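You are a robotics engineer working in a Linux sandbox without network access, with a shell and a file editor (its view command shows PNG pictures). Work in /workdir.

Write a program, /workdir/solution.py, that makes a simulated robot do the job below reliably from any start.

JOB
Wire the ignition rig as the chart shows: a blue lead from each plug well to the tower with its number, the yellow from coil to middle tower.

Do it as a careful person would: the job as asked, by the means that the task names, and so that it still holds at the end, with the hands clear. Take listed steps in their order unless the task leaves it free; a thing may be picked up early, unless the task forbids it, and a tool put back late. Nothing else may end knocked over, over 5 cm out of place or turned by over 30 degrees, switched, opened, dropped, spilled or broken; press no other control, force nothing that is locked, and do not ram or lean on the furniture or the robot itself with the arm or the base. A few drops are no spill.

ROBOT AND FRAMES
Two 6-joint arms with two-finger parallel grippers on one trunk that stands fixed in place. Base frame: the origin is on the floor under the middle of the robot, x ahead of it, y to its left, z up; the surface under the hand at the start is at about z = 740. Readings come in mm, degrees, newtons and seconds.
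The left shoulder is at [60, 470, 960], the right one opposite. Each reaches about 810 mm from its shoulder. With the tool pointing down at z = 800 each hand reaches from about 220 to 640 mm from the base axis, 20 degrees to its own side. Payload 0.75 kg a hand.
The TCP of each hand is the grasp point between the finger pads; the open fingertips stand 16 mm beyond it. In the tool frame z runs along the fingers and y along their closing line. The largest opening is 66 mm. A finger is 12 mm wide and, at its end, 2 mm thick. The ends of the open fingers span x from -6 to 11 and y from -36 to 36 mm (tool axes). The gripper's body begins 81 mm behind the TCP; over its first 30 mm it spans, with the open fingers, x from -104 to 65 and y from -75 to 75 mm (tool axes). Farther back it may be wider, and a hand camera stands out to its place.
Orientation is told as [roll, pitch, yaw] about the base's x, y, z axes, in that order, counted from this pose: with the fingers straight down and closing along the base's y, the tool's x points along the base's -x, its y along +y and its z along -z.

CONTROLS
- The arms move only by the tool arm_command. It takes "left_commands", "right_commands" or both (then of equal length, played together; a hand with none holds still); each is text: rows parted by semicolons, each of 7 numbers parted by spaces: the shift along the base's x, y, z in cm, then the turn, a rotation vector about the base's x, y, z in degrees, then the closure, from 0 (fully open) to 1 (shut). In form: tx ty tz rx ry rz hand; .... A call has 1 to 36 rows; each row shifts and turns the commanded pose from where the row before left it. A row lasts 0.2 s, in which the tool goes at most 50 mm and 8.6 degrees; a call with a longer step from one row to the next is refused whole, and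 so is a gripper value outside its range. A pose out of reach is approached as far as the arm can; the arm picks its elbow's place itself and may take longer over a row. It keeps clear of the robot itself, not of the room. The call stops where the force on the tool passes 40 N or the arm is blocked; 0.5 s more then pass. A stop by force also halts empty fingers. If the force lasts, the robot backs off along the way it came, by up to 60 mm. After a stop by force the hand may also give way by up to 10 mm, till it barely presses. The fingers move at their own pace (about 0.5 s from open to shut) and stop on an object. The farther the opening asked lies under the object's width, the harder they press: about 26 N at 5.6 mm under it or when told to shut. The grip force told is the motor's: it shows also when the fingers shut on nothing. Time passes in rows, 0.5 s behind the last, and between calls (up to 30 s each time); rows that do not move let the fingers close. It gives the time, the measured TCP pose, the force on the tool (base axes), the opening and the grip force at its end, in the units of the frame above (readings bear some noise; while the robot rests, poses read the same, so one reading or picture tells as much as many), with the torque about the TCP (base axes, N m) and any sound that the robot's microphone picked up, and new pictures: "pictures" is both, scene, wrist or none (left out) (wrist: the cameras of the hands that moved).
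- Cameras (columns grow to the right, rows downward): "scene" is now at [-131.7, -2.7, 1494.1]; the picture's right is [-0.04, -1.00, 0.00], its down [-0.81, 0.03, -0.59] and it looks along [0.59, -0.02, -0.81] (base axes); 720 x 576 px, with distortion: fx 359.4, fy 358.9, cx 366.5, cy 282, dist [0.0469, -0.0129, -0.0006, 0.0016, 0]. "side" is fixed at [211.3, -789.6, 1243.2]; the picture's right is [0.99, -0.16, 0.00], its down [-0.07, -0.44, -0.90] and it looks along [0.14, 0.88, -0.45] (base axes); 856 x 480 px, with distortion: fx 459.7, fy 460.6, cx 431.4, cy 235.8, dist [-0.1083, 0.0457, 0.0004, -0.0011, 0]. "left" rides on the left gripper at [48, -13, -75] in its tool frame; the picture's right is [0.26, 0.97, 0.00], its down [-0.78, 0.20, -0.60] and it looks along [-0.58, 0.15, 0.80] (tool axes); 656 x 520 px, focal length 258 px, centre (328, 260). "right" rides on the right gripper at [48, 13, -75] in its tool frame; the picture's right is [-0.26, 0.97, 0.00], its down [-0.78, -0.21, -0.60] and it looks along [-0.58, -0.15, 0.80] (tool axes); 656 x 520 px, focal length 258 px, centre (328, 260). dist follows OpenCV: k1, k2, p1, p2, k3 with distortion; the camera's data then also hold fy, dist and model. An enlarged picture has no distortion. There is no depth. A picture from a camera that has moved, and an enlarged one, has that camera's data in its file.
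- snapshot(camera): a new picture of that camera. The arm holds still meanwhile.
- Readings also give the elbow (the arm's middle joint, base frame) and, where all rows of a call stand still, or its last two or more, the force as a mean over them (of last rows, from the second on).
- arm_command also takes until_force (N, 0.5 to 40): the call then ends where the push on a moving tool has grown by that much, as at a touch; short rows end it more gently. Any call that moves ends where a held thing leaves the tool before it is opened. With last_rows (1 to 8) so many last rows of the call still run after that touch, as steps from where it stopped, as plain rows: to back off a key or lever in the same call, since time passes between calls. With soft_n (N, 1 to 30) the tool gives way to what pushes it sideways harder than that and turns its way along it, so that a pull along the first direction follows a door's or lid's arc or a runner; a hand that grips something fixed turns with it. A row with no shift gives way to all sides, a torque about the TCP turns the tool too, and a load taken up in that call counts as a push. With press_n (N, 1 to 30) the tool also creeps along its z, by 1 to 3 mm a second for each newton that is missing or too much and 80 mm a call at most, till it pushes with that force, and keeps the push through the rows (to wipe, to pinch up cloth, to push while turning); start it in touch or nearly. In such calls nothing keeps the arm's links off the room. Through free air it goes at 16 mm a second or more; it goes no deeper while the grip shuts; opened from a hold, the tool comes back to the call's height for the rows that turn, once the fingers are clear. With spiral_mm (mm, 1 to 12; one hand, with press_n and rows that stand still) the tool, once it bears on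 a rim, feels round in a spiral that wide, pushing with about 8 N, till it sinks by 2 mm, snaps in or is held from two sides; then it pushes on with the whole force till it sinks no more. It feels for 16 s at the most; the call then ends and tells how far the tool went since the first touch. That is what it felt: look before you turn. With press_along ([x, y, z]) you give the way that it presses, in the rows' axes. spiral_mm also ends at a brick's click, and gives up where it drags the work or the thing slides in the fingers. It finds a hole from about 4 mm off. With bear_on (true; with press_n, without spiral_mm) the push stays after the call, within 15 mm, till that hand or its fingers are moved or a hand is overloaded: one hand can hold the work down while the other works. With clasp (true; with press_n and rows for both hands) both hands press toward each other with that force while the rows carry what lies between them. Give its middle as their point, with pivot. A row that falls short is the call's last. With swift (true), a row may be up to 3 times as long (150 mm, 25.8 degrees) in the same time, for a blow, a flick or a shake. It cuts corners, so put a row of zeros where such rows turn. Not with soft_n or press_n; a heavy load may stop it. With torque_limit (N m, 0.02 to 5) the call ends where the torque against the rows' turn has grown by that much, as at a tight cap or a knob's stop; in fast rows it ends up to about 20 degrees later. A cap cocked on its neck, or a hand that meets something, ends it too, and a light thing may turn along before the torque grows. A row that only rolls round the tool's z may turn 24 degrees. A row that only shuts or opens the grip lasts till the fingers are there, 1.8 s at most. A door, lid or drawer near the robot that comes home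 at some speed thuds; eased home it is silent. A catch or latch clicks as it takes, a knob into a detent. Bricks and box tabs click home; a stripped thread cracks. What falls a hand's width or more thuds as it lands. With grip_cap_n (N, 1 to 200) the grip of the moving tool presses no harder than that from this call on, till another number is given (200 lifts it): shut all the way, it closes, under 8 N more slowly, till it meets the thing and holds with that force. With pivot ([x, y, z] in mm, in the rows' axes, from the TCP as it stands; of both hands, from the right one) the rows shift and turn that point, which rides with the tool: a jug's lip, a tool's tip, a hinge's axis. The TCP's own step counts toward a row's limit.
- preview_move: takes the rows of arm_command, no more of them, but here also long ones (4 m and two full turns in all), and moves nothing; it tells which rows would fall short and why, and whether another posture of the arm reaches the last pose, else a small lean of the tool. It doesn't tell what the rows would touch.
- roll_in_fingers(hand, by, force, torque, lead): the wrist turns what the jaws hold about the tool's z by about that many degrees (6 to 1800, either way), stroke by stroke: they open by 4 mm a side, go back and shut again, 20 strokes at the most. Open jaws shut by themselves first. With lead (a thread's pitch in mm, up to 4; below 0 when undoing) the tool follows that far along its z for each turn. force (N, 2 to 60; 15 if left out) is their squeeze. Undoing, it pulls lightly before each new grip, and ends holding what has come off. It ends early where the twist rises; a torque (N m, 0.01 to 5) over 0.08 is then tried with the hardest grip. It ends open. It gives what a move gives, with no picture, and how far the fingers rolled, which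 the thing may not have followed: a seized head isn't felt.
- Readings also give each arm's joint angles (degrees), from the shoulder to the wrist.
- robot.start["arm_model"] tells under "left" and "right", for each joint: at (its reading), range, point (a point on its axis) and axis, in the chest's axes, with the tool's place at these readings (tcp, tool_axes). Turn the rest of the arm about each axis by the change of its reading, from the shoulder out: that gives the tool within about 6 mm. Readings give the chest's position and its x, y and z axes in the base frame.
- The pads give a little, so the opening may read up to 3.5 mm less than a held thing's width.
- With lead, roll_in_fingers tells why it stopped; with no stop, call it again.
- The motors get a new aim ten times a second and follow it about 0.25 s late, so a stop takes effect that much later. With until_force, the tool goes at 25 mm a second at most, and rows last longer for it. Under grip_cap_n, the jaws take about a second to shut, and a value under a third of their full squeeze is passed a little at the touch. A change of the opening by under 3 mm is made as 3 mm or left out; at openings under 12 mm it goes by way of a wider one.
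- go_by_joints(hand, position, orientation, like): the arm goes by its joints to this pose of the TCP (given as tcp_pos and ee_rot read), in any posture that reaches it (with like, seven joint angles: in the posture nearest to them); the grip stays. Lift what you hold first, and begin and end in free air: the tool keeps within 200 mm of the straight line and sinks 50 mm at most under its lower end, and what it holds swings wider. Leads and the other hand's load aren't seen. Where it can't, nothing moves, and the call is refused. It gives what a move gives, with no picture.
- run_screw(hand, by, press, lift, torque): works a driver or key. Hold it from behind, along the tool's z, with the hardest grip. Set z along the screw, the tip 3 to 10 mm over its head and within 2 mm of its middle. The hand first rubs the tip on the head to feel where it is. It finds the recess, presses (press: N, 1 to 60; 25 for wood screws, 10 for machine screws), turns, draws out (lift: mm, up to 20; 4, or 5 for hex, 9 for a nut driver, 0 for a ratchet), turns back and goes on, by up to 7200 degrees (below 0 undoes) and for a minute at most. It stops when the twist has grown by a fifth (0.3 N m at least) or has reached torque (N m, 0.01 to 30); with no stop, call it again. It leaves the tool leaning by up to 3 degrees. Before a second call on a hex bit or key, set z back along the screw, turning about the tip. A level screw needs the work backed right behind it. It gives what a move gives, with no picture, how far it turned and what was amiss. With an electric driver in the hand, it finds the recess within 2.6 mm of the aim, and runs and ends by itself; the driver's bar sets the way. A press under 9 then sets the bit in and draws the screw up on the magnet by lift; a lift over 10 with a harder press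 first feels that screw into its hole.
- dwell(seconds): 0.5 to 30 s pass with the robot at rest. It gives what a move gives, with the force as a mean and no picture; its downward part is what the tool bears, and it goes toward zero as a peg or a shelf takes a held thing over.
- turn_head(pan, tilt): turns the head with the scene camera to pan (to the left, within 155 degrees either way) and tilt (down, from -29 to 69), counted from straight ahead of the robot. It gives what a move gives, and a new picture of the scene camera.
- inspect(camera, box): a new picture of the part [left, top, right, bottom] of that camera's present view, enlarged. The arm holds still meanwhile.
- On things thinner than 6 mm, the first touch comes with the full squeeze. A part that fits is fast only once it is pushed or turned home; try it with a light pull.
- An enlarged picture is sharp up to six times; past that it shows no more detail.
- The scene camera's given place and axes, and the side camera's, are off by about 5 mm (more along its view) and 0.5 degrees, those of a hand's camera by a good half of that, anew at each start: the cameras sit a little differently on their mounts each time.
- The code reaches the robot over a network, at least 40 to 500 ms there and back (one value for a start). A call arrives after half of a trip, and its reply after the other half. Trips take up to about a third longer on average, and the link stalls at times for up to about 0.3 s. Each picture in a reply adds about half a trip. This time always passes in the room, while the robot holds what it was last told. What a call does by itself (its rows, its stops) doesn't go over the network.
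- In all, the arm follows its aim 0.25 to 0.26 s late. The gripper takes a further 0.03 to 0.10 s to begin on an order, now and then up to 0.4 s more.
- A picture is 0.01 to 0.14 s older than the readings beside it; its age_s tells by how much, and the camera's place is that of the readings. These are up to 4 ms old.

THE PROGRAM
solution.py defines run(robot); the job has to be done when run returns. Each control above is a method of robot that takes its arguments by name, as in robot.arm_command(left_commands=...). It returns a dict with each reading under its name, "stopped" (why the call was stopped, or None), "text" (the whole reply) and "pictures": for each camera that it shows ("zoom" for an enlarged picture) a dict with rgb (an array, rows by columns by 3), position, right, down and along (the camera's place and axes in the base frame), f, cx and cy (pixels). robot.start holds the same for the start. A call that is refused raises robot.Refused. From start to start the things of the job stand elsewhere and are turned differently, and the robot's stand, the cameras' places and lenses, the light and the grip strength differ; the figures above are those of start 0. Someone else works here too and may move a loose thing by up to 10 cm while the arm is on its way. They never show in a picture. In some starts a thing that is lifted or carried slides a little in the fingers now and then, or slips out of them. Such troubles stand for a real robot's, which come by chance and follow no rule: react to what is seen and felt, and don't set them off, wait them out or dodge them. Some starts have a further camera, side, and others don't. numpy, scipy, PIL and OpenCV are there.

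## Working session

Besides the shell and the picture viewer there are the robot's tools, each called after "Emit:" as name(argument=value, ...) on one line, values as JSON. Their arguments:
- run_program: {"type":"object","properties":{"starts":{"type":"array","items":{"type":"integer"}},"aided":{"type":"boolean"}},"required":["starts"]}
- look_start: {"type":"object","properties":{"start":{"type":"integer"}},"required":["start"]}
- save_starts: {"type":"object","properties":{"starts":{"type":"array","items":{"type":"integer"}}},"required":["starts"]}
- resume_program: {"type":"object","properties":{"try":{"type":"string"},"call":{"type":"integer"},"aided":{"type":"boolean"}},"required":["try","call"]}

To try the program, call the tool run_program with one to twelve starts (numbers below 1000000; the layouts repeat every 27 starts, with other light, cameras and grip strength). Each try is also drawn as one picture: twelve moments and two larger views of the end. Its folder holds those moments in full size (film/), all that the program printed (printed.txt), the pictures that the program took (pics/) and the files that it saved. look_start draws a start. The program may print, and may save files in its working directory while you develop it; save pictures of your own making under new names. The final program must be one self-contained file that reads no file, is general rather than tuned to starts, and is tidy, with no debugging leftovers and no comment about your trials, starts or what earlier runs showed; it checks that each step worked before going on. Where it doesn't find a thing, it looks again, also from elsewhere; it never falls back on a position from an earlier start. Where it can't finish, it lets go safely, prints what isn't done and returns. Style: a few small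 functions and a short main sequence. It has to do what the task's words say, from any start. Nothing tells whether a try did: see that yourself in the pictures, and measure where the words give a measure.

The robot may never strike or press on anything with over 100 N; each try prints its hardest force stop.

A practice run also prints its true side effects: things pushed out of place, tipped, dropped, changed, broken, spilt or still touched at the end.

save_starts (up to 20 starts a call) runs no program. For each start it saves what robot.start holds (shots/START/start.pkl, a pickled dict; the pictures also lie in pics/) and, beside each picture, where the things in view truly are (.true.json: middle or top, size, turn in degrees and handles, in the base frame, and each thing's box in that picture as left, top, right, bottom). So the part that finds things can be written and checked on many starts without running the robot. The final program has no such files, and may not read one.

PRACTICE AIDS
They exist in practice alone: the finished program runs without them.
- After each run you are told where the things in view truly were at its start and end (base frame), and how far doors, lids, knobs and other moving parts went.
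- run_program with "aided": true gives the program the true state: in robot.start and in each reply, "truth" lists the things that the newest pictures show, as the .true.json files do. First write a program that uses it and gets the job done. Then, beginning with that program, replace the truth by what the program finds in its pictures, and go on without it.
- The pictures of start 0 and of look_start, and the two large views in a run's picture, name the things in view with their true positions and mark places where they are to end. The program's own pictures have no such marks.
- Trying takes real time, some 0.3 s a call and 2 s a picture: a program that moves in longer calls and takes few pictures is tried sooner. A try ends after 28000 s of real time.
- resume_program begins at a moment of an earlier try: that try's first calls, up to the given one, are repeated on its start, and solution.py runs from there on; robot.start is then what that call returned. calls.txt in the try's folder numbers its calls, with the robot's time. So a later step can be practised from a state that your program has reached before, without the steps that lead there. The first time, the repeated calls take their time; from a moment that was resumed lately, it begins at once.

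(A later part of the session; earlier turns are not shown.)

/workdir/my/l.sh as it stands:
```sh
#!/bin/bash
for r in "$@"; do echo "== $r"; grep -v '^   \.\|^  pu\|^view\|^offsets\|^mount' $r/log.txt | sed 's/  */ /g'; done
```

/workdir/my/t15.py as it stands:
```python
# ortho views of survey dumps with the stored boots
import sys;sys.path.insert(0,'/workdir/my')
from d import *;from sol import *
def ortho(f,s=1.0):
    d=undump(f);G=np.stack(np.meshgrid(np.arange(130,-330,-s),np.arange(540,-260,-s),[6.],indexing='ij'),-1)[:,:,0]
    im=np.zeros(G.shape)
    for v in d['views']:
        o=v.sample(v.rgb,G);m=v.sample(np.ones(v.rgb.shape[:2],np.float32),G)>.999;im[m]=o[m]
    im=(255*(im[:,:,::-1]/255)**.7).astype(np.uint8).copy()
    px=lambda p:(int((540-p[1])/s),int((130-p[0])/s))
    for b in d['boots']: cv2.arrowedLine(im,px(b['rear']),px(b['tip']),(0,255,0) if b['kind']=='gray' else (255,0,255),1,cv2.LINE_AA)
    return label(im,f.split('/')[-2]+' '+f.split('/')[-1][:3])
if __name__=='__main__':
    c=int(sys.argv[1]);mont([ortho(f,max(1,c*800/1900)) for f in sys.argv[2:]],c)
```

Emit:
run_program(starts=[133,136,116,125,129,131,132,113,126,123,122,115])

```text
start 133: the program ran to its end; ended at 757 s after 692 calls; force stops 0; side effects: none; picture: runs/033_start133/film.png
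truly, at the start (base frame, mm): ignition lead middle [232.0, -7.0, 745.0]; plug boot middle [224.0, 248.0, 749.0], turned -174.0 degrees; tower boot middle [241.0, -257.0, 748.0], turned 1.0 degrees; ignition lead middle [283.0, 1.0, 745.0]; plug boot middle [277.0, 256.0, 749.0], turned -175.0 degrees; tower boot middle [289.0, -249.0, 748.0], turned 1.0 degrees; ignition lead middle [326.0, -29.0, 745.0]; plug boot middle [315.0, 226.0, 749.0], turned -174.0 degrees; tower boot middle [336.0, -278.0, 748.0], turned 2.0 degrees; ignition lead middle [412.0, -17.0, 745.0]; plug boot middle [440.0, 236.0, 749.0], turned 175.0 degrees; tower boot middle [383.0, -265.0, 748.0], turned -7.0 degrees; coil lead middle [424.0, -111.0, 748.0]; tower boot middle [406.0, 57.0, 749.0], turned 6.0 degrees; tower boot middle [425.0, -281.0, 748.0], turned 180.0 degrees; flange nut middle [385.0, 380.0, 746.0], turned -90.0 degrees
truly, at the end (base frame, mm): ignition lead middle [358.0, -35.0, 808.0]; plug boot middle [486.0, 80.0, 802.0], turned -90.0 degrees; tower boot middle [480.0, -151.0, 844.0], turned -93.0 degrees; ignition lead middle [378.0, 60.0, 802.0]; plug boot middle [486.0, 220.0, 802.0], turned -87.0 degrees; tower boot middle [480.0, -98.0, 844.0], turned 148.0 degrees; ignition lead middle [352.0, -69.0, 774.0]; plug boot middle [486.0, 10.0, 802.0], turned -82.0 degrees; tower boot middle [480.0, -151.0, 792.0], turned 170.0 degrees; ignition lead middle [362.0, 27.0, 777.0]; plug boot middle [486.0, 150.0, 802.0], turned 92.0 degrees; tower boot middle [480.0, -99.0, 792.0], turned 91.0 degrees; coil lead middle [390.0, -186.0, 804.0]; tower boot middle [480.0, -245.0, 802.0], turned -90.0 degrees; tower boot middle [480.0, -125.0, 818.0], turned -91.0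 degrees; flange nut middle [385.0, 430.0, 746.0], turned -90.0 degrees
All five leads are plugged in.

start 136: the program ran to its end; ended at 1115 s after 628 calls; force stops 2, the hardest at 47 N; side effects: none; picture: runs/033_start136/film.png
truly, at the start (base frame, mm): ignition lead middle [283.0, -52.0, 745.0]; plug boot middle [273.0, 203.0, 749.0], turned -174.0 degrees; tower boot middle [293.0, -301.0, 748.0], turned 2.0 degrees; ignition lead middle [349.0, 64.0, 745.0]; plug boot middle [369.0, 317.0, 749.0], turned -11.0 degrees; tower boot middle [364.0, -184.0, 748.0], turned 13.0 degrees; ignition lead middle [415.0, -103.0, 749.0]; plug boot middle [526.0, 122.0, 759.0], turned -82.0 degrees; tower boot middle [372.0, -345.0, 748.0], turned 180.0 degrees; ignition lead middle [510.0, -91.0, 745.0]; plug boot middle [508.0, 164.0, 749.0], turned 4.0 degrees; tower boot middle [479.0, -337.0, 748.0], turned 168.0 degrees; coil lead middle [594.0, -108.0, 768.0]; tower boot middle [466.0, -3.0, 749.0], turned -137.0 degrees; tower boot middle [727.0, -185.0, 830.0], turned 67.0 degrees; flange nut middle [435.0, 330.0, 746.0], turned -90.0 degrees
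truly, at the end (base frame, mm): ignition lead middle [408.0, -86.0, 807.0]; plug boot middle [536.0, 30.0, 802.0], turned -83.0 degrees; tower boot middle [530.0, -201.0, 844.0], turned -143.0 degrees; ignition lead middle [429.0, 9.0, 801.0]; plug boot middle [536.0, 170.0, 802.0], turned 90.0 degrees; tower boot middle [530.0, -148.0, 844.0], turned 92.0 degrees; ignition lead middle [408.0, -144.0, 783.0]; plug boot middle [536.0, -40.0, 802.0], turned 91.0 degrees; tower boot middle [529.0, -202.0, 792.0], turned 89.0 degrees; ignition lead middle [412.0, -23.0, 775.0]; plug boot middle [536.0, 100.0, 802.0], turned 89.0 degrees; tower boot middle [530.0, -149.0, 792.0], turned -154.0 degrees; coil lead middle [440.0, -235.0, 803.0]; tower boot middle [530.0, -295.0, 802.0], turned 90.0 degrees; tower boot middle [530.0, -174.0, 818.0], turned 81.0 degrees; large tappet middle [310.0, 435.0, 754.0], turned -90.0 degrees
Setback: a hand was stopped on its way.
All five leads are plugged in.

start 116: the program ran to its end; ended at 1053 s after 671 calls; force stops 0; side effects: none; picture: runs/033_start116/film.png
truly, at the start (base frame, mm): ignition lead middle [241.0, -19.0, 745.0]; plug boot middle [252.0, 236.0, 749.0], turned -179.0 degrees; tower boot middle [231.0, -268.0, 748.0], turned -3.0 degrees; ignition lead middle [297.0, -64.0, 745.0]; plug boot middle [293.0, 191.0, 749.0], turned -175.0 degrees; tower boot middle [301.0, -314.0, 748.0], turned 0.0 degrees; ignition lead middle [430.0, -26.0, 745.0]; plug boot middle [444.0, 229.0, 749.0], turned -179.0 degrees; tower boot middle [417.0, -275.0, 748.0], turned 179.0 degrees; ignition lead middle [381.0, -1.0, 745.0]; plug boot middle [394.0, 254.0, 749.0], turned -179.0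 degrees; tower boot middle [370.0, -250.0, 748.0], turned -3.0 degrees; coil lead middle [439.0, -48.0, 748.0]; tower boot middle [405.0, 118.0, 749.0], turned 12.0 degrees; tower boot middle [452.0, -216.0, 748.0], turned -178.0 degrees; wiring chart middle [750.0, -100.0, 873.0], turned -91.0 degrees
truly, at the end (base frame, mm): ignition lead middle [358.0, -36.0, 808.0]; plug boot middle [486.0, 80.0, 802.0], turned -93.0 degrees; tower boot middle [480.0, -151.0, 844.0], turned -92.0 degrees; ignition lead middle [378.0, 59.0, 802.0]; plug boot middle [486.0, 220.0, 802.0], turned 89.0 degrees; tower boot middle [480.0, -99.0, 844.0], turned 91.0 degrees; ignition lead middle [362.0, 28.0, 775.0]; plug boot middle [486.0, 150.0, 802.0], turned 89.0 degrees; tower boot middle [480.0, -99.0, 792.0], turned -97.0 degrees; ignition lead middle [352.0, -70.0, 773.0]; plug boot middle [486.0, 10.0, 802.0], turned -87.0 degrees; tower boot middle [480.0, -151.0, 792.0], turned 128.0 degrees; coil lead middle [390.0, -185.0, 802.0]; tower boot middle [480.0, -245.0, 802.0], turned 91.0 degrees; tower boot middle [480.0, -125.0, 818.0], turned -92.0 degrees; flange nut middle [385.0, 430.0, 746.0], turned -90.0 degrees
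Setback: a boot sits badly in the fingers.
All five leads are plugged in.

start 125: the program ran to its end; ended at 914 s after 642 calls; force stops 0; side effects: none; picture: runs/033_start125/film.png
truly, at the start (base frame, mm): ignition lead middle [242.0, -54.0, 745.0]; plug boot middle [227.0, 200.0, 749.0], turned -172.0 degrees; tower boot middle [253.0, -304.0, 748.0], turned 4.0 degrees; ignition lead middle [299.0, 90.0, 745.0]; plug boot middle [328.0, 343.0, 749.0], turned 177.0 degrees; tower boot middle [260.0, -157.0, 748.0], turned -9.0 degrees; ignition lead middle [279.0, 18.0, 747.0]; plug boot middle [231.0, 268.0, 749.0], turned 12.0 degrees; tower boot middle [316.0, -229.0, 748.0], turned -172.0 degrees; ignition lead middle [411.0, -37.0, 745.0]; plug boot middle [380.0, 216.0, 749.0], turned -169.0 degrees; tower boot middle [445.0, -284.0, 748.0], turned 7.0 degrees; coil lead middle [390.0, -90.0, 745.0]; tower boot middle [378.0, 79.0, 748.0], turned -175.0 degrees; tower boot middle [401.0, -259.0, 748.0], turned 2.0 degrees; flange nut middle [385.0, 380.0, 746.0], turned -90.0 degrees
truly, at the end (base frame, mm): ignition lead middle [358.0, -35.0, 808.0]; plug boot middle [486.0, 80.0, 802.0], turned -90.0 degrees; tower boot middle [480.0, -151.0, 844.0], turned -92.0 degrees; ignition lead middle [379.0, 59.0, 802.0]; plug boot middle [486.0, 220.0, 802.0], turned -89.0 degrees; tower boot middle [480.0, -99.0, 844.0], turned -113.0 degrees; ignition lead middle [352.0, -69.0, 774.0]; plug boot middle [486.0, 10.0, 802.0], turned -89.0 degrees; tower boot middle [480.0, -151.0, 792.0], turned -91.0 degrees; ignition lead middle [362.0, 27.0, 775.0]; plug boot middle [486.0, 150.0, 802.0], turned -89.0 degrees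; tower boot middle [480.0, -99.0, 792.0], turned 130.0 degrees; coil lead middle [390.0, -185.0, 802.0]; tower boot middle [480.0, -245.0, 802.0], turned 89.0 degrees; tower boot middle [480.0, -125.0, 818.0], turned -92.0 degrees; flange nut middle [385.0, 430.0, 746.0], turned -90.0 degrees
All five leads are plugged in.

start 129: the program ran to its end; ended at 841 s after 681 calls; force stops 0; side effects: none; picture: runs/033_start129/film.png
truly, at the start (base frame, mm): ignition lead middle [249.0, -27.0, 745.0]; plug boot middle [240.0, 228.0, 749.0], turned -174.0 degrees; tower boot middle [258.0, -277.0, 748.0], turned 1.0 degrees; ignition lead middle [294.0, -83.0, 745.0]; plug boot middle [290.0, 172.0, 749.0], turned -176.0 degrees; tower boot middle [297.0, -332.0, 748.0], turned 0.0 degrees; ignition lead middle [336.0, -120.0, 745.0]; plug boot middle [336.0, 135.0, 749.0], turned -176.0 degrees; tower boot middle [336.0, -370.0, 748.0], turned -1.0 degrees; ignition lead middle [437.0, -138.0, 748.0]; plug boot middle [484.0, 111.0, 749.0], turned 173.0 degrees; tower boot middle [421.0, -386.0, 748.0], turned 0.0 degrees; coil lead middle [430.0, -144.0, 750.0]; tower boot middle [452.0, 24.0, 748.0], turned 176.0 degrees; tower boot middle [399.0, -311.0, 749.0], turned -15.0 degrees; flange nut middle [385.0, 280.0, 746.0], turned -90.0 degrees
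truly, at the end (base frame, mm): ignition lead middle [358.0, -135.0, 809.0]; plug boot middle [486.0, -20.0, 802.0], turned -90.0 degrees; tower boot middle [480.0, -251.0, 844.0], turned -92.0 degrees; ignition lead middle [377.0, -41.0, 803.0]; plug boot middle [486.0, 120.0, 802.0], turned -88.0 degrees; tower boot middle [480.0, -199.0, 844.0], turned -99.0 degrees; ignition lead middle [352.0, -170.0, 775.0]; plug boot middle [486.0, -90.0, 802.0], turned -90.0 degrees; tower boot middle [480.0, -251.0, 792.0], turned 86.0 degrees; ignition lead middle [362.0, -74.0, 779.0]; plug boot middle [486.0, 50.0, 802.0], turned 90.0 degrees; tower boot middle [480.0, -199.0, 792.0], turned 89.0 degrees; coil lead middle [388.0, -286.0, 807.0]; tower boot middle [480.0, -345.0, 802.0], turned 91.0 degrees; tower boot middle [480.0, -225.0, 818.0], turned 89.0 degrees; camshaft middle [351.0, 529.0, 774.0], turned -90.0 degrees
All five leads are plugged in.

start 131: the program ran to its end; ended at 951 s after 751 calls; force stops 0; side effects: none; picture: runs/033_start131/film.png
truly, at the start (base frame, mm): ignition lead middle [253.0, -38.0, 745.0]; plug boot middle [249.0, 217.0, 749.0], turned -175.0 degrees; tower boot middle [257.0, -288.0, 748.0], turned 0.0 degrees; ignition lead middle [291.0, -5.0, 745.0]; plug boot middle [291.0, 250.0, 749.0], turned -176.0 degrees; tower boot middle [291.0, -254.0, 748.0], turned -1.0 degrees; ignition lead middle [330.0, -34.0, 745.0]; plug boot middle [332.0, 221.0, 749.0], turned -177.0 degrees; tower boot middle [327.0, -284.0, 748.0], turned -1.0 degrees; ignition lead middle [396.0, -60.0, 745.0]; plug boot middle [385.0, 195.0, 749.0], turned -176.0 degrees; tower boot middle [409.0, -309.0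, 748.0], turned 5.0 degrees; coil lead middle [435.0, 38.0, 745.0]; tower boot middle [451.0, 206.0, 748.0], turned -6.0 degrees; tower boot middle [430.0, -132.0, 748.0], turned -180.0 degrees; flange nut middle [385.0, 380.0, 746.0], turned -90.0 degrees
truly, at the end (base frame, mm): ignition lead middle [358.0, -36.0, 808.0]; plug boot middle [486.0, 80.0, 802.0], turned -90.0 degrees; tower boot middle [480.0, -151.0, 844.0], turned -92.0 degrees; ignition lead middle [378.0, 59.0, 802.0]; plug boot middle [486.0, 220.0, 802.0], turned -89.0 degrees; tower boot middle [480.0, -99.0, 844.0], turned -93.0 degrees; ignition lead middle [352.0, -70.0, 773.0]; plug boot middle [486.0, 10.0, 802.0], turned -88.0 degrees; tower boot middle [480.0, -151.0, 792.0], turned -93.0 degrees; ignition lead middle [362.0, 27.0, 774.0]; plug boot middle [486.0, 150.0, 802.0], turned -88.0 degrees; tower boot middle [480.0, -99.0, 792.0], turned -95.0 degrees; coil lead middle [389.0, -185.0, 801.0]; tower boot middle [480.0, -125.0, 818.0], turned 89.0 degrees; tower boot middle [480.0, -245.0, 802.0], turned 91.0 degrees; flange nut middle [385.0, 430.0, 746.0], turned -90.0 degrees
Setback: a boot sits badly in the fingers.
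Setback: a boot sits badly in the fingers.
Setback: a boot sits badly in the fingers.
All five leads are plugged in.

start 132: the program ran to its end; ended at 830 s after 701 calls; force stops 0; side effects: none; picture: runs/033_start132/film.png
truly, at the start (base frame, mm): ignition lead middle [249.0, -12.0, 745.0]; plug boot middle [244.0, 243.0, 749.0], turned -175.0 degrees; tower boot middle [254.0, -261.0, 748.0], turned 1.0 degrees; ignition lead middle [289.0, -59.0, 745.0]; plug boot middle [281.0, 196.0, 749.0], turned -174.0 degrees; tower boot middle [297.0, -308.0, 748.0], turned 1.0 degrees; ignition lead middle [327.0, 28.0, 745.0]; plug boot middle [316.0, 283.0, 749.0], turned -174.0 degrees; tower boot middle [338.0, -221.0, 748.0], turned 2.0 degrees; ignition lead middle [398.0, -62.0, 745.0]; plug boot middle [367.0, 192.0, 749.0], turned -169.0 degrees; tower boot middle [428.0, -309.0, 748.0], turned 6.0 degrees; coil lead middle [456.0, 22.0, 745.0]; tower boot middle [459.0, 192.0, 748.0], turned -1.0 degrees; tower boot middle [453.0, -147.0, 748.0], turned 179.0 degrees; flange nut middle [385.0, 380.0, 746.0], turned -90.0 degrees
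truly, at the end (base frame, mm): ignition lead middle [358.0, -36.0, 807.0]; plug boot middle [486.0, 80.0, 802.0], turned -86.0 degrees; tower boot middle [480.0, -151.0, 844.0], turned -94.0 degrees; ignition lead middle [378.0, 59.0, 801.0]; plug boot middle [486.0, 220.0, 802.0], turned -84.0 degrees; tower boot middle [480.0, -98.0, 844.0], turned -105.0 degrees; ignition lead middle [352.0, -70.0, 773.0]; plug boot middle [486.0, 10.0, 802.0], turned -87.0 degrees; tower boot middle [480.0, -151.0, 791.0], turned -94.0 degrees; ignition lead middle [362.0, 25.0, 774.0]; plug boot middle [486.0, 150.0, 802.0], turned -87.0 degrees; tower boot middle [480.0, -99.0, 792.0], turned -98.0 degrees; coil lead middle [389.0, -185.0, 804.0]; tower boot middle [480.0, -125.0, 818.0], turned -90.0 degrees; tower boot middle [480.0, -245.0, 802.0], turned -90.0 degrees; flange nut middle [385.0, 430.0, 746.0], turned -90.0 degrees
Setback: a boot sits badly in the fingers.
All five leads are plugged in.

start 113: the program ran to its end; ended at 1046 s after 699 calls; force stops 0; side effects: none; picture: runs/033_start113/film.png
truly, at the start (base frame, mm): ignition lead middle [227.0, -3.0, 745.0]; plug boot middle [227.0, 252.0, 749.0], turned -176.0 degrees; tower boot middle [227.0, -253.0, 748.0], turned -1.0 degrees; ignition lead middle [290.0, 11.0, 745.0]; plug boot middle [297.0, 266.0, 749.0], turned -178.0 degrees; tower boot middle [283.0, -238.0, 748.0], turned -2.0 degrees; ignition lead middle [336.0, -20.0, 745.0]; plug boot middle [336.0, 235.0, 749.0], turned -175.0 degrees; tower boot middle [336.0, -270.0, 748.0], turned 178.0 degrees; ignition lead middle [427.0, 35.0, 745.0]; plug boot middle [463.0, 284.0, 749.0], turned -178.0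 degrees; tower boot middle [351.0, -202.0, 748.0], turned -18.0 degrees; coil lead middle [440.0, 35.0, 751.0]; tower boot middle [374.0, 190.0, 749.0], turned 26.0 degrees; tower boot middle [481.0, -129.0, 748.0], turned -168.0 degrees; flange nut middle [385.0, 380.0, 746.0], turned -90.0 degrees
truly, at the end (base frame, mm): ignition lead middle [357.0, -36.0, 807.0]; plug boot middle [486.0, 80.0, 802.0], turned -90.0 degrees; tower boot middle [480.0, -151.0, 844.0], turned -94.0 degrees; ignition lead middle [378.0, 59.0, 802.0]; plug boot middle [486.0, 220.0, 802.0], turned 88.0 degrees; tower boot middle [480.0, -98.0, 844.0], turned 92.0 degrees; ignition lead middle [353.0, -68.0, 773.0]; plug boot middle [486.0, 10.0, 802.0], turned -2.0 degrees; tower boot middle [480.0, -151.0, 792.0], turned -100.0 degrees; ignition lead middle [362.0, 29.0, 775.0]; plug boot middle [486.0, 150.0, 802.0], turned 89.0 degrees; tower boot middle [480.0, -99.0, 792.0], turned -95.0 degrees; coil lead middle [389.0, -185.0, 807.0]; tower boot middle [480.0, -245.0, 802.0], turned 90.0 degrees; tower boot middle [480.0, -125.0, 818.0], turned 89.0 degrees; flange nut middle [385.0, 430.0, 746.0], turned -90.0 degrees
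Setback: a boot sits badly in the fingers.
All five leads are plugged in.

start 126: the program ran to its end; ended at 967 s after 814 calls; force stops 7, the hardest at 58 N; side effects: none; picture: runs/033_start126/film.png
truly, at the start (base frame, mm): ignition lead middle [248.0, 34.0, 745.0]; plug boot middle [245.0, 289.0, 749.0], turned -176.0 degrees; tower boot middle [251.0, -216.0, 748.0], turned 0.0 degrees; ignition lead middle [281.0, -49.0, 745.0]; plug boot middle [284.0, 206.0, 749.0], turned -177.0 degrees; tower boot middle [278.0, -299.0, 748.0], turned -1.0 degrees; ignition lead middle [332.0, 31.0, 745.0]; plug boot middle [323.0, 286.0, 749.0], turned -174.0 degrees; tower boot middle [341.0, -218.0, 748.0], turned 1.0 degrees; ignition lead middle [438.0, -35.0, 745.0]; plug boot middle [464.0, 219.0, 749.0], turned 176.0 degrees; tower boot middle [413.0, -283.0, 748.0], turned -5.0 degrees; coil lead middle [430.0, -18.0, 748.0]; tower boot middle [419.0, 151.0, 748.0], turned 3.0 degrees; tower boot middle [445.0, -187.0, 749.0], turned -159.0 degrees; flange nut middle [385.0, 380.0, 746.0], turned -90.0 degrees
truly, at the end (base frame, mm): ignition lead middle [357.0, -36.0, 810.0]; plug boot middle [486.0, 80.0, 802.0], turned -91.0 degrees; tower boot middle [480.0, -151.0, 844.0], turned -92.0 degrees; ignition lead middle [378.0, 60.0, 807.0]; plug boot middle [486.0, 220.0, 802.0], turned 90.0 degrees; tower boot middle [480.0, -99.0, 844.0], turned 88.0 degrees; ignition lead middle [351.0, -68.0, 780.0]; plug boot middle [486.0, 10.0, 802.0], turned -90.0 degrees; tower boot middle [480.0, -151.0, 792.0], turned -94.0 degrees; ignition lead middle [373.0, 59.0, 794.0]; plug boot middle [484.0, 150.0, 802.0],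 turned 90.0 degrees; tower boot middle [480.0, -98.0, 792.0], turned 92.0 degrees; coil lead middle [390.0, -186.0, 803.0]; tower boot middle [480.0, -245.0, 802.0], turned 90.0 degrees; tower boot middle [480.0, -125.0, 818.0], turned -87.0 degrees; flange nut middle [385.0, 430.0, 746.0], turned -90.0 degrees
Setback: a boot sits badly in the fingers.
Setback: a hand was stopped on its way.
Setback: a hand was stopped on its way.
Setback: the fingers have missed a boot.
All five leads are plugged in.

start 123: the program ran to its end; ended at 800 s after 577 calls; force stops 0; side effects: none; picture: runs/033_start123/film.png
truly, at the start (base frame, mm): ignition lead middle [261.0, 44.0, 745.0]; plug boot middle [297.0, 296.0, 749.0], turned 177.0 degrees; tower boot middle [224.0, -203.0, 748.0], turned 176.0 degrees; ignition lead middle [286.0, 31.0, 751.0]; plug boot middle [241.0, 281.0, 750.0], turned -161.0 degrees; tower boot middle [302.0, -218.0, 748.0], turned -1.0 degrees; ignition lead middle [311.0, -113.0, 745.0]; plug boot middle [311.0, 142.0, 749.0], turned -177.0 degrees; tower boot middle [309.0, -363.0, 748.0], turned 2.0 degrees; ignition lead middle [359.0, -48.0, 745.0]; plug boot middle [356.0, 207.0, 749.0], turned -175.0 degrees; tower boot middle [363.0, -298.0, 748.0], turned 0.0 degrees; coil lead middle [430.0, -109.0, 745.0]; tower boot middle [406.0, 59.0, 748.0], turned 9.0 degrees; tower boot middle [455.0, -277.0, 748.0], turned -172.0 degrees; flange nut middle [385.0, 330.0, 746.0], turned -90.0 degrees
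truly, at the end (base frame, mm): ignition lead middle [358.0, -86.0, 809.0]; plug boot middle [486.0, 30.0, 802.0], turned -88.0 degrees; tower boot middle [480.0, -201.0, 844.0], turned -91.0 degrees; ignition lead middle [379.0, 9.0, 804.0]; plug boot middle [486.0, 170.0, 802.0], turned 91.0 degrees; tower boot middle [480.0, -148.0, 844.0], turned 89.0 degrees; ignition lead middle [352.0, -120.0, 774.0]; plug boot middle [486.0, -40.0, 802.0], turned -90.0 degrees; tower boot middle [480.0, -201.0, 792.0], turned -93.0 degrees; ignition lead middle [362.0, -23.0, 775.0]; plug boot middle [486.0, 100.0, 802.0], turned 75.0 degrees; tower boot middle [480.0, -149.0, 792.0], turned -99.0 degrees; coil lead middle [390.0, -236.0, 802.0]; tower boot middle [480.0, -295.0, 802.0], turned 90.0 degrees; tower boot middle [480.0, -175.0, 818.0], turned -104.0 degrees; large tappet middle [260.0, 435.0, 754.0], turned -90.0 degrees
All five leads are plugged in.

start 122: the program ran to its end; ended at 777 s after 684 calls; force stops 0; side effects: none; picture: runs/033_start122/film.png
truly, at the start (base frame, mm): ignition lead middle [227.0, -53.0, 745.0]; plug boot middle [227.0, 202.0, 749.0], turned -176.0 degrees; tower boot middle [227.0, -302.0, 748.0], turned -1.0 degrees; ignition lead middle [286.0, 28.0, 745.0]; plug boot middle [290.0, 283.0, 749.0], turned -177.0 degrees; tower boot middle [282.0, -221.0, 748.0], turned -1.0 degrees; ignition lead middle [358.0, -85.0, 747.0]; plug boot middle [307.0, 165.0, 749.0], turned 7.0 degrees; tower boot middle [431.0, -323.0, 748.0], turned -158.0 degrees; ignition lead middle [380.0, 35.0, 745.0]; plug boot middle [393.0, 289.0, 749.0], turned -178.0 degrees; tower boot middle [343.0, -211.0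, 748.0], turned -9.0 degrees; coil lead middle [432.0, 21.0, 745.0]; tower boot middle [442.0, 191.0, 748.0], turned -3.0 degrees; tower boot middle [427.0, -148.0, 748.0], turned 179.0 degrees; flange nut middle [385.0, 380.0, 746.0], turned -90.0 degrees
truly, at the end (base frame, mm): ignition lead middle [358.0, -35.0, 809.0]; plug boot middle [486.0, 80.0, 802.0], turned -93.0 degrees; tower boot middle [480.0, -151.0, 844.0], turned -92.0 degrees; ignition lead middle [378.0, 59.0, 803.0]; plug boot middle [486.0, 220.0, 802.0], turned -89.0 degrees; tower boot middle [480.0, -99.0, 844.0], turned 118.0 degrees; ignition lead middle [361.0, 26.0, 775.0]; plug boot middle [486.0, 150.0, 802.0], turned -90.0 degrees; tower boot middle [480.0, -99.0, 792.0], turned -91.0 degrees; ignition lead middle [352.0, -69.0, 775.0]; plug boot middle [486.0, 10.0, 802.0], turned -86.0 degrees; tower boot middle [480.0, -151.0, 792.0], turned -162.0 degrees; coil lead middle [390.0, -185.0, 802.0]; tower boot middle [480.0, -245.0, 802.0], turned 91.0 degrees; tower boot middle [480.0, -125.0, 818.0], turned -92.0 degrees; flange nut middle [385.0, 430.0, 746.0], turned -90.0 degrees
All five leads are plugged in.

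start 115: the program ran to its end; ended at 731 s after 612 calls; force stops 0; side effects: none; picture: runs/033_start115/film.png
truly, at the start (base frame, mm): ignition lead middle [253.0, 71.0, 745.0]; plug boot middle [264.0, 325.0, 749.0], turned -179.0 degrees; tower boot middle [243.0, -179.0, 748.0], turned -3.0 degrees; ignition lead middle [288.0, -26.0, 745.0]; plug boot middle [281.0, 229.0, 749.0], turned -175.0 degrees; tower boot middle [294.0, -275.0, 748.0], turned 1.0 degrees; ignition lead middle [337.0, -25.0, 745.0]; plug boot middle [329.0, 230.0, 749.0], turned -176.0 degrees; tower boot middle [345.0, -274.0, 748.0], turned -179.0 degrees; ignition lead middle [398.0, -24.0, 749.0]; plug boot middle [371.0, 229.0, 750.0], turned 1.0 degrees; tower boot middle [446.0, -269.0, 749.0], turned -165.0 degrees; coil lead middle [425.0, 2.0, 745.0]; tower boot middle [471.0, 165.0, 749.0], turned 164.0 degrees; tower boot middle [365.0, -156.0, 749.0], turned -21.0 degrees
truly, at the end (base frame, mm): ignition lead middle [358.0, -35.0, 809.0]; plug boot middle [486.0, 80.0, 802.0], turned -84.0 degrees; tower boot middle [480.0, -151.0, 844.0], turned -92.0 degrees; ignition lead middle [378.0, 60.0, 802.0]; plug boot middle [486.0, 220.0, 802.0], turned -84.0 degrees; tower boot middle [480.0, -99.0, 844.0], turned -95.0 degrees; ignition lead middle [352.0, -69.0, 776.0]; plug boot middle [486.0, 10.0, 802.0], turned -89.0 degrees; tower boot middle [480.0, -151.0, 792.0], turned -88.0 degrees; ignition lead middle [361.0, 26.0, 774.0]; plug boot middle [486.0, 150.0, 802.0], turned -90.0 degrees; tower boot middle [480.0, -99.0, 792.0], turned -91.0 degrees; coil lead middle [390.0, -186.0, 802.0]; tower boot middle [480.0, -245.0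, 802.0], turned 89.0 degrees; tower boot middle [480.0, -125.0, 818.0], turned -91.0 degrees; flange nut middle [385.0, 430.0, 746.0], turned -90.0 degrees
All five leads are plugged in.
```

```bash
cd /workdir && cp -r src src_033; my/l.sh runs/033_start126 | cut -c1-210
```

```text
== runs/033_start126
head [ 490.9 -116. 738. ] [ 0. 0. -0.4] 0.45
survey 11 2 yg(-46,-57)-83 yg(-73,271)91 bg(-151,-88)-86 bg(-241,-87)-88 bg(-214,-169)-90 bg(-78,-153)-93 bb(-249,402)90 bb(-210,319)88 bb(-29,334)82 bb(-171,401)90
doubts [[15.6, 2.5, 18.0, 18.0], [18.0, 18.0, 2.5, 18.0], [18.0, 18.0, 18.0, 6.0], [2.3, 11.5, 18.0, 18.0]]
covers 1.00 True
lane [-240. -165. 0.]
take 12 left gray [-76.2 269.2 9.6] off [-2.3 -2.1 1.2] yaw 93 pitch 1 q 0.41 [0.15, 0.31, -0.94]
held [ 3.6 -0.8 12.6] 10.10
take 13 right gray [-52. -55.5 12.5] off [-5.8 2.3 4.2] yaw -83 pitch -3 q 0.36 [0.33, 0.11, -0.94]
held [ 3.2 1.4 11.1] 9.90
survey 14 2 yg(-243,163)89 bg(-151,-89)-86 bg(-78,-153)-93 yg(-233,-167)-89 bb(-249,402)89 bg(-214,-169)-90 bb(-210,319)88 bb(-29,334)82 bb(-170,401)91 bg(-243,-86)-83
doubts [[16.1, 18.0, 17.9, -1.1], [18.0, 18.0, -1.3, 18.0], [14.8, -1.9, 18.0, 18.0], [-1.6, 18.0, 18.0, 12.2]]
covers 0.00 False
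survey 15 2 yg(-243,163)89 bg(-151,-89)-86 bg(-78,-153)-93 yg(-233,-166)-89 bb(-249,402)89 bg(-214,-169)-90 bb(-210,319)88 bb(-29,334)82 bb(-170,401)91 bg(-242,-86)-84
doubts [[16.0, 18.0, 17.7, -1.2], [18.0, 18.0, -1.1, 18.0], [14.8, -1.8, 18.0, 18.0], [-1.5, 18.0, 18.0, 12.4]]
tug right (array([-181., -190., 0.]), -90)
take 16 right gray [ -79.5 -153.6 10.3] off [-1.4 0.3 2.1] yaw -95 pitch 1 q 0.40 [-0.03, -0.32, -0.95]
held [ 1.4 -0.8 11.5] 10.10
check 0
survey 17 2 bg(-151,-89)-85 yg(-243,163)89 bg(-178,-188)-89 bb(-249,402)89 bg(-214,-169)-90 yg(-233,-166)-89 bb(-50,276)61 bb(-210,320)88 bb(-171,400)90 bg(-244,-86)-90
doubts [[16.0, 18.0, 17.7, -1.4], [18.0, 2.6, 7.2, 18.0], [18.0, 8.7, -1.4, 18.0], [-1.8, 18.0, 18.0, 11.6]]
crossing 18 [-155.1 32.1 7. ] 204 40
take 19 left black [-53.4 274.7 10.9] off [-3. -1.3 2.5] yaw 61 pitch 0 q 0.48 [0.37, 0.35, -0.86]
held [ 1.6 1.3 11.9] 11.10
take 20 right gray [-180. -189. 9.9] off [-1.1 -0.4 1.4] yaw -90 pitch 1 q 0.41 [-0.0, -0.31, -0.95]
held [ 3. -1.2 11.1] 10.10
sight 21 tower 2 held [ 3.5 -1. 10.5] tilt 21 dtip [ 0.8 -1.1 -0.1] 0.39 socket [0.1 1. 1.5] 0.23 gap 15.30
SNAP 17 [15.8 -0.4 -1.3] [15.9 -0.1 -1.6]
sight 22 well 2 held [ 1.6 1.1 12.1] tilt 20 dtip [0.1 1.2 0.4] 0.38 socket [ 0.5 -0.2 0.4] 0.20 gap 17.20
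SNAP 14 [25.4 0.4 -0.9] [26.1 0.6 -1.5]
check 2
survey 23 2 bg(-151,-89)-86 yg(-243,163)89 yg(-233,-166)-89 bb(-249,402)89 bg(-214,-169)-90 bb(-210,319)88 bb(-170,401)91 bg(-243,-86)-83
doubts [[11.5, 18.0, -1.1], [18.0, -1.5, 18.0], [-1.5, 18.0, 11.1]]
take 24 left black [-174.3 398.3 11.4] off [-3.3 -2.8 2.9] yaw 92 pitch 0 q 0.46 [-0.01, 0.34, -0.94]
held [ 3. -0.2 9.2] 11.10
take 25 right gray [-153.5 -90.2 9.6] off [-1.9 -0.9 1.2] yaw -87 pitch 1 q 0.41 [0.02, -0.31, -0.95]
held [ 2.4 -0.8 11.6] 10.10
sight 26 tower 4 held [ 3.1 -1. 10.4] tilt 21 dtip [ 0.9 -1. -0.7] 0.37 socket [0.2 0.5 0.8] 0.27 gap 15.30
SNAP 11 [16.2 0.6 -0.8] [16.6 0.6 -1.2]
sight 27 well 4 held [2.5 1.1 8.7] tilt -3 dtip [ -3.2 1.2 -18. ] 0.36 socket [-0.2 -1.9 -4.4] 0.14 gap 17.40
TROUBLE a boot sits badly in the fingers
survey 28 2 yg(-240,163)92 bg(-233,-86)-83 bb(-244,402)88 bg(-214,-169)-90 bb(-193,355)85 bb(-211,319)88
doubts [[13.6, -1.9, 16.8], [4.2, 13.1, 9.1], [12.2, 18.0, -1.1]]
take 29 left black [-196.6 353.4 11.1] off [-3. -2.2 2.7] yaw 85 pitch 0 q 0.42 [0.03, 0.33, -0.94]
EVENT 396.4 {'stopped': 'stopped in row 1 (left hand): the force on the tool passed its limit at 42 N (the readings are from after the stop); the commanded pose is now the 
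held [ 4.3 0.1 16.6] 11.50
sight 30 well 4 held [ 4.2 1.2 16.9] tilt 18 dtip [-0.6 2.8 -1.1] 0.40 socket [ 0.9 -0.8 0.9] 0.18 gap 17.40
sight 31 well 4 held [ 4.1 1.2 17. ] tilt 18 dtip [-0. 0. 0.] 0.39 socket [ 1.1 -0.8 0.7] 0.16 gap 17.40
SNAP 17 [27. 0.1 -0.1] [28.4 -0.3 -1.1]
EVENT 461.7 {'heard': 'thud'}
check 4
survey 32 2 yg(-215,-165)-80 bg(-191,-215)-78 bg(-239,-88)-84 yg(-237,163)90 bb(-248,402)88 bb(-114,250)57
take 33 right gray [-220.2 -165.4 9.9] off [-5.1 -0.2 1.3] yaw -84 pitch 1 q 0.40 [0.05, -0.31, -0.95]
held [ 2.1 -0.6 11.3] 10.30
sight 34 tower middle held [ 2.7 -1. 10.8] tilt 20 dtip [ 0.6 -0.7 -0.6] 0.33 socket [0.1 0.4 1.1] 0.24 gap 15.30
SNAP 17 [16.2 0.4 -0.7] [16.5 0.8 -1.1]
check 5
survey 35 2 bg(-191,-215)-78 bg(-242,-87)-87 bb(-248,402)88 bb(-114,250)57
take 36 right gray [-134.5 -260.8 -1.3] off [ 5.2 -6. -1.7] yaw -92 pitch -14 q 0.32 [-0.03, -0.1, -0.99]
held [ 1.8 -1. 9. ] 9.90
sight 37 coil held [ 2.8 -1. 8.2] tilt 21 dtip [ 1.3 -1.2 -0. ] 0.35 socket [0.7 0.2 0.9] 0.17 gap 15.10
SNAP 11 [16. -0.3 -1.2] [16.9 0.1 -2.1]
check 6
survey 38 2 bg(-191,-215)-78 bg(-242,-87)-87 bb(-248,402)88 bb(-114,250)57
doubts [[18.0, -1.7], [3.1, 18.0]]
take 39 left black [-118. 249.3 13.2] off [-3.2 -1.6 4.7] yaw 56 pitch -5 q 0.46 [0.16, 0.23, -0.96]
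held [1.3 0.6 9.7] 11.30
take 40 right gray [-192.8 -216.9 10. ] off [-1.1 -1.1 1.7] yaw -78 pitch 1 q 0.41 [0.07, -0.34, -0.94]
held [ 4. -0.5 10.6] 10.30
EVENT 629.5 {'stopped': 'stopped in row 5 (left hand): the force on the tool passed its limit at 40 N (the readings are from after the stop); the commanded pose is now the 
TROUBLE a hand was stopped on its way
EVENT 630.9 {'stopped': 'stopped in row 5 (left hand): the force on the tool passed its limit at 56 N (the readings are from after the stop); the commanded pose is now the 
EVENT 639.8 {'stopped': 'stopped in row 4 (left hand): the force on the tool passed its limit at 43 N (the readings are from after the stop); the commanded pose is now the 
EVENT 641.1 {'stopped': 'stopped in row 4 (left hand): the force on the tool passed its limit at 45 N (the readings are from after the stop); the commanded pose is now the 
survey 41 2 bb(-249,402)88 bg(-243,-87)-87 bg(-162,-140)-125 bb(-82,322)114
doubts [[-1.6, 18.0], [18.0, 5.8]]
take 42 left black [-90. 315. 16.1] off [-7.2 -7.3 7.8] yaw 104 pitch -10 q 0.41 [0.07, 0.28, -0.96]
held [1.1 0.2 8.7] 11.30
take 43 right gray [-165.1 -142.3 13.7] off [-2.3 -1.7 5.3] yaw -116 pitch -11 q 0.40 [-0.23, -0.31, -0.92]
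held [ 2.2 -0.5 9.8] 9.90
EVENT 675.4 {'stopped': 'stopped in row 6 (left hand): the force on the tool passed its limit at 47 N (the readings are from after the stop); the commanded pose is now the 
TROUBLE a hand was stopped on its way
EVENT 676.5 {'stopped': 'stopped in row 3 (left hand): the force on the tool passed its limit at 58 N (the readings are from after the stop); the commanded pose is now the 
survey 44 2 bg(-242,-87)-87 bg(-189,-136)-131 bb(-248,402)88 bb(-133,313)123
doubts [[-1.7, 18.0], [18.0, 4.5]]
take 45 left black [-139.9 309.4 17. ] off [-6.5 -3.8 8.5] yaw 114 pitch -12 q 0.37 [-0.18, 0.28, -0.94]
EVENT 707.8 {'stopped': 'stopped in row 1 (left hand): the held thing left the tool; the commanded pose is now the measured one'}
held [-0.5 -0.9 16. ] 5.90
TROUBLE the fingers have missed a boot
survey 46 2 bg(-242,-87)-87 bg(-187,-137)-123 bb(-248,402)88 bb(-80,328)95
doubts [[-1.6, 18.0], [18.0, 3.9]]
take 47 left black [-87. 325. 16.7] off [-6.9 -3.9 8.3] yaw 92 pitch -11 q 0.47 [0.07, 0.14, -0.99]
held [ 2.7 -0.5 8. ] 11.30
take 48 right gray [-190. -136.3 12.5] off [-2.7 1.3 4.1] yaw -116 pitch -7 q 0.41 [-0.22, -0.31, -0.93]
held [ 3.5 -0.6 8.9] 9.90
sight 49 tower 1 held [ 4.3 -0.9 8.2] tilt 20 dtip [ 0.8 -1. -0.7] 0.37 socket [0.1 0.3 1.2] 0.23 gap 15.30
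SNAP 11 [15. 0.5 -0.1] [15.8 0.7 -0.6]
sight 50 well 1 held [3. 1.1 8.2] tilt 11 dtip [-1.6 1.4 -6.6] 0.39 socket [ 0.7 0.1 -2.5] 0.12 gap 17.20
sight 51 well 1 held [3.1 1. 8.2] tilt 11 dtip [ 0.1 -0.1 -0. ] 0.37 socket [ 0.6 0.4 -1.2] 0.20 gap 17.20
SNAP 17 [25. -0.2 -0.2] [25.3 -0.1 -0.8]
check 8
survey 52 2 bg(-242,-87)-87 bb(-248,402)88
doubts [[-1.8]]
take 53 left black [-251.3 400.4 11.4] off [-2.5 -2.1 2.7] yaw 89 pitch 0 q 0.43 [-0.25, 0.21, -0.95]
held [ 3.1 0.4 11.5] 11.10
take 54 right gray [-244.5 -88.6 10.2] off [-1.6 -0.9 1.7] yaw -88 pitch 1 q 0.38 [-0.25, -0.19, -0.95]
held [ 2.2 0.1 12.9] 9.90
sight 55 tower 3 held [ 2.2 -1. 12.9] tilt 12 dtip [-1.3 -1.1 -4.5] 0.39 socket [0. 0.1 0.9] 0.20 gap 15.10
sight 56 tower 3 held [ 2.2 -0.9 12.7] tilt 12 dtip [ 0. 0.1 -0.1] 0.37 socket [-0. 0.4 1.3] 0.20 gap 15.10
SNAP 17 [14.5 0.1 -0.5] [16.4 0.3 -0.7]
sight 57 well 3 held [ 3.1 1.1 11.4] tilt 12 dtip [0.1 1.1 0. ] 0.40 socket [ 0.9 -0.5 0.4] 0.18 gap 17.20
SNAP 17 [26.8 1. -1.6] [27. 0.5 -2.4]
check 10
survey 58 2 
```

```bash
cd /workdir && python3 my/t15.py 3 $(ls runs/033_start126/*survey.pkl)
```

```text
(no output)
```

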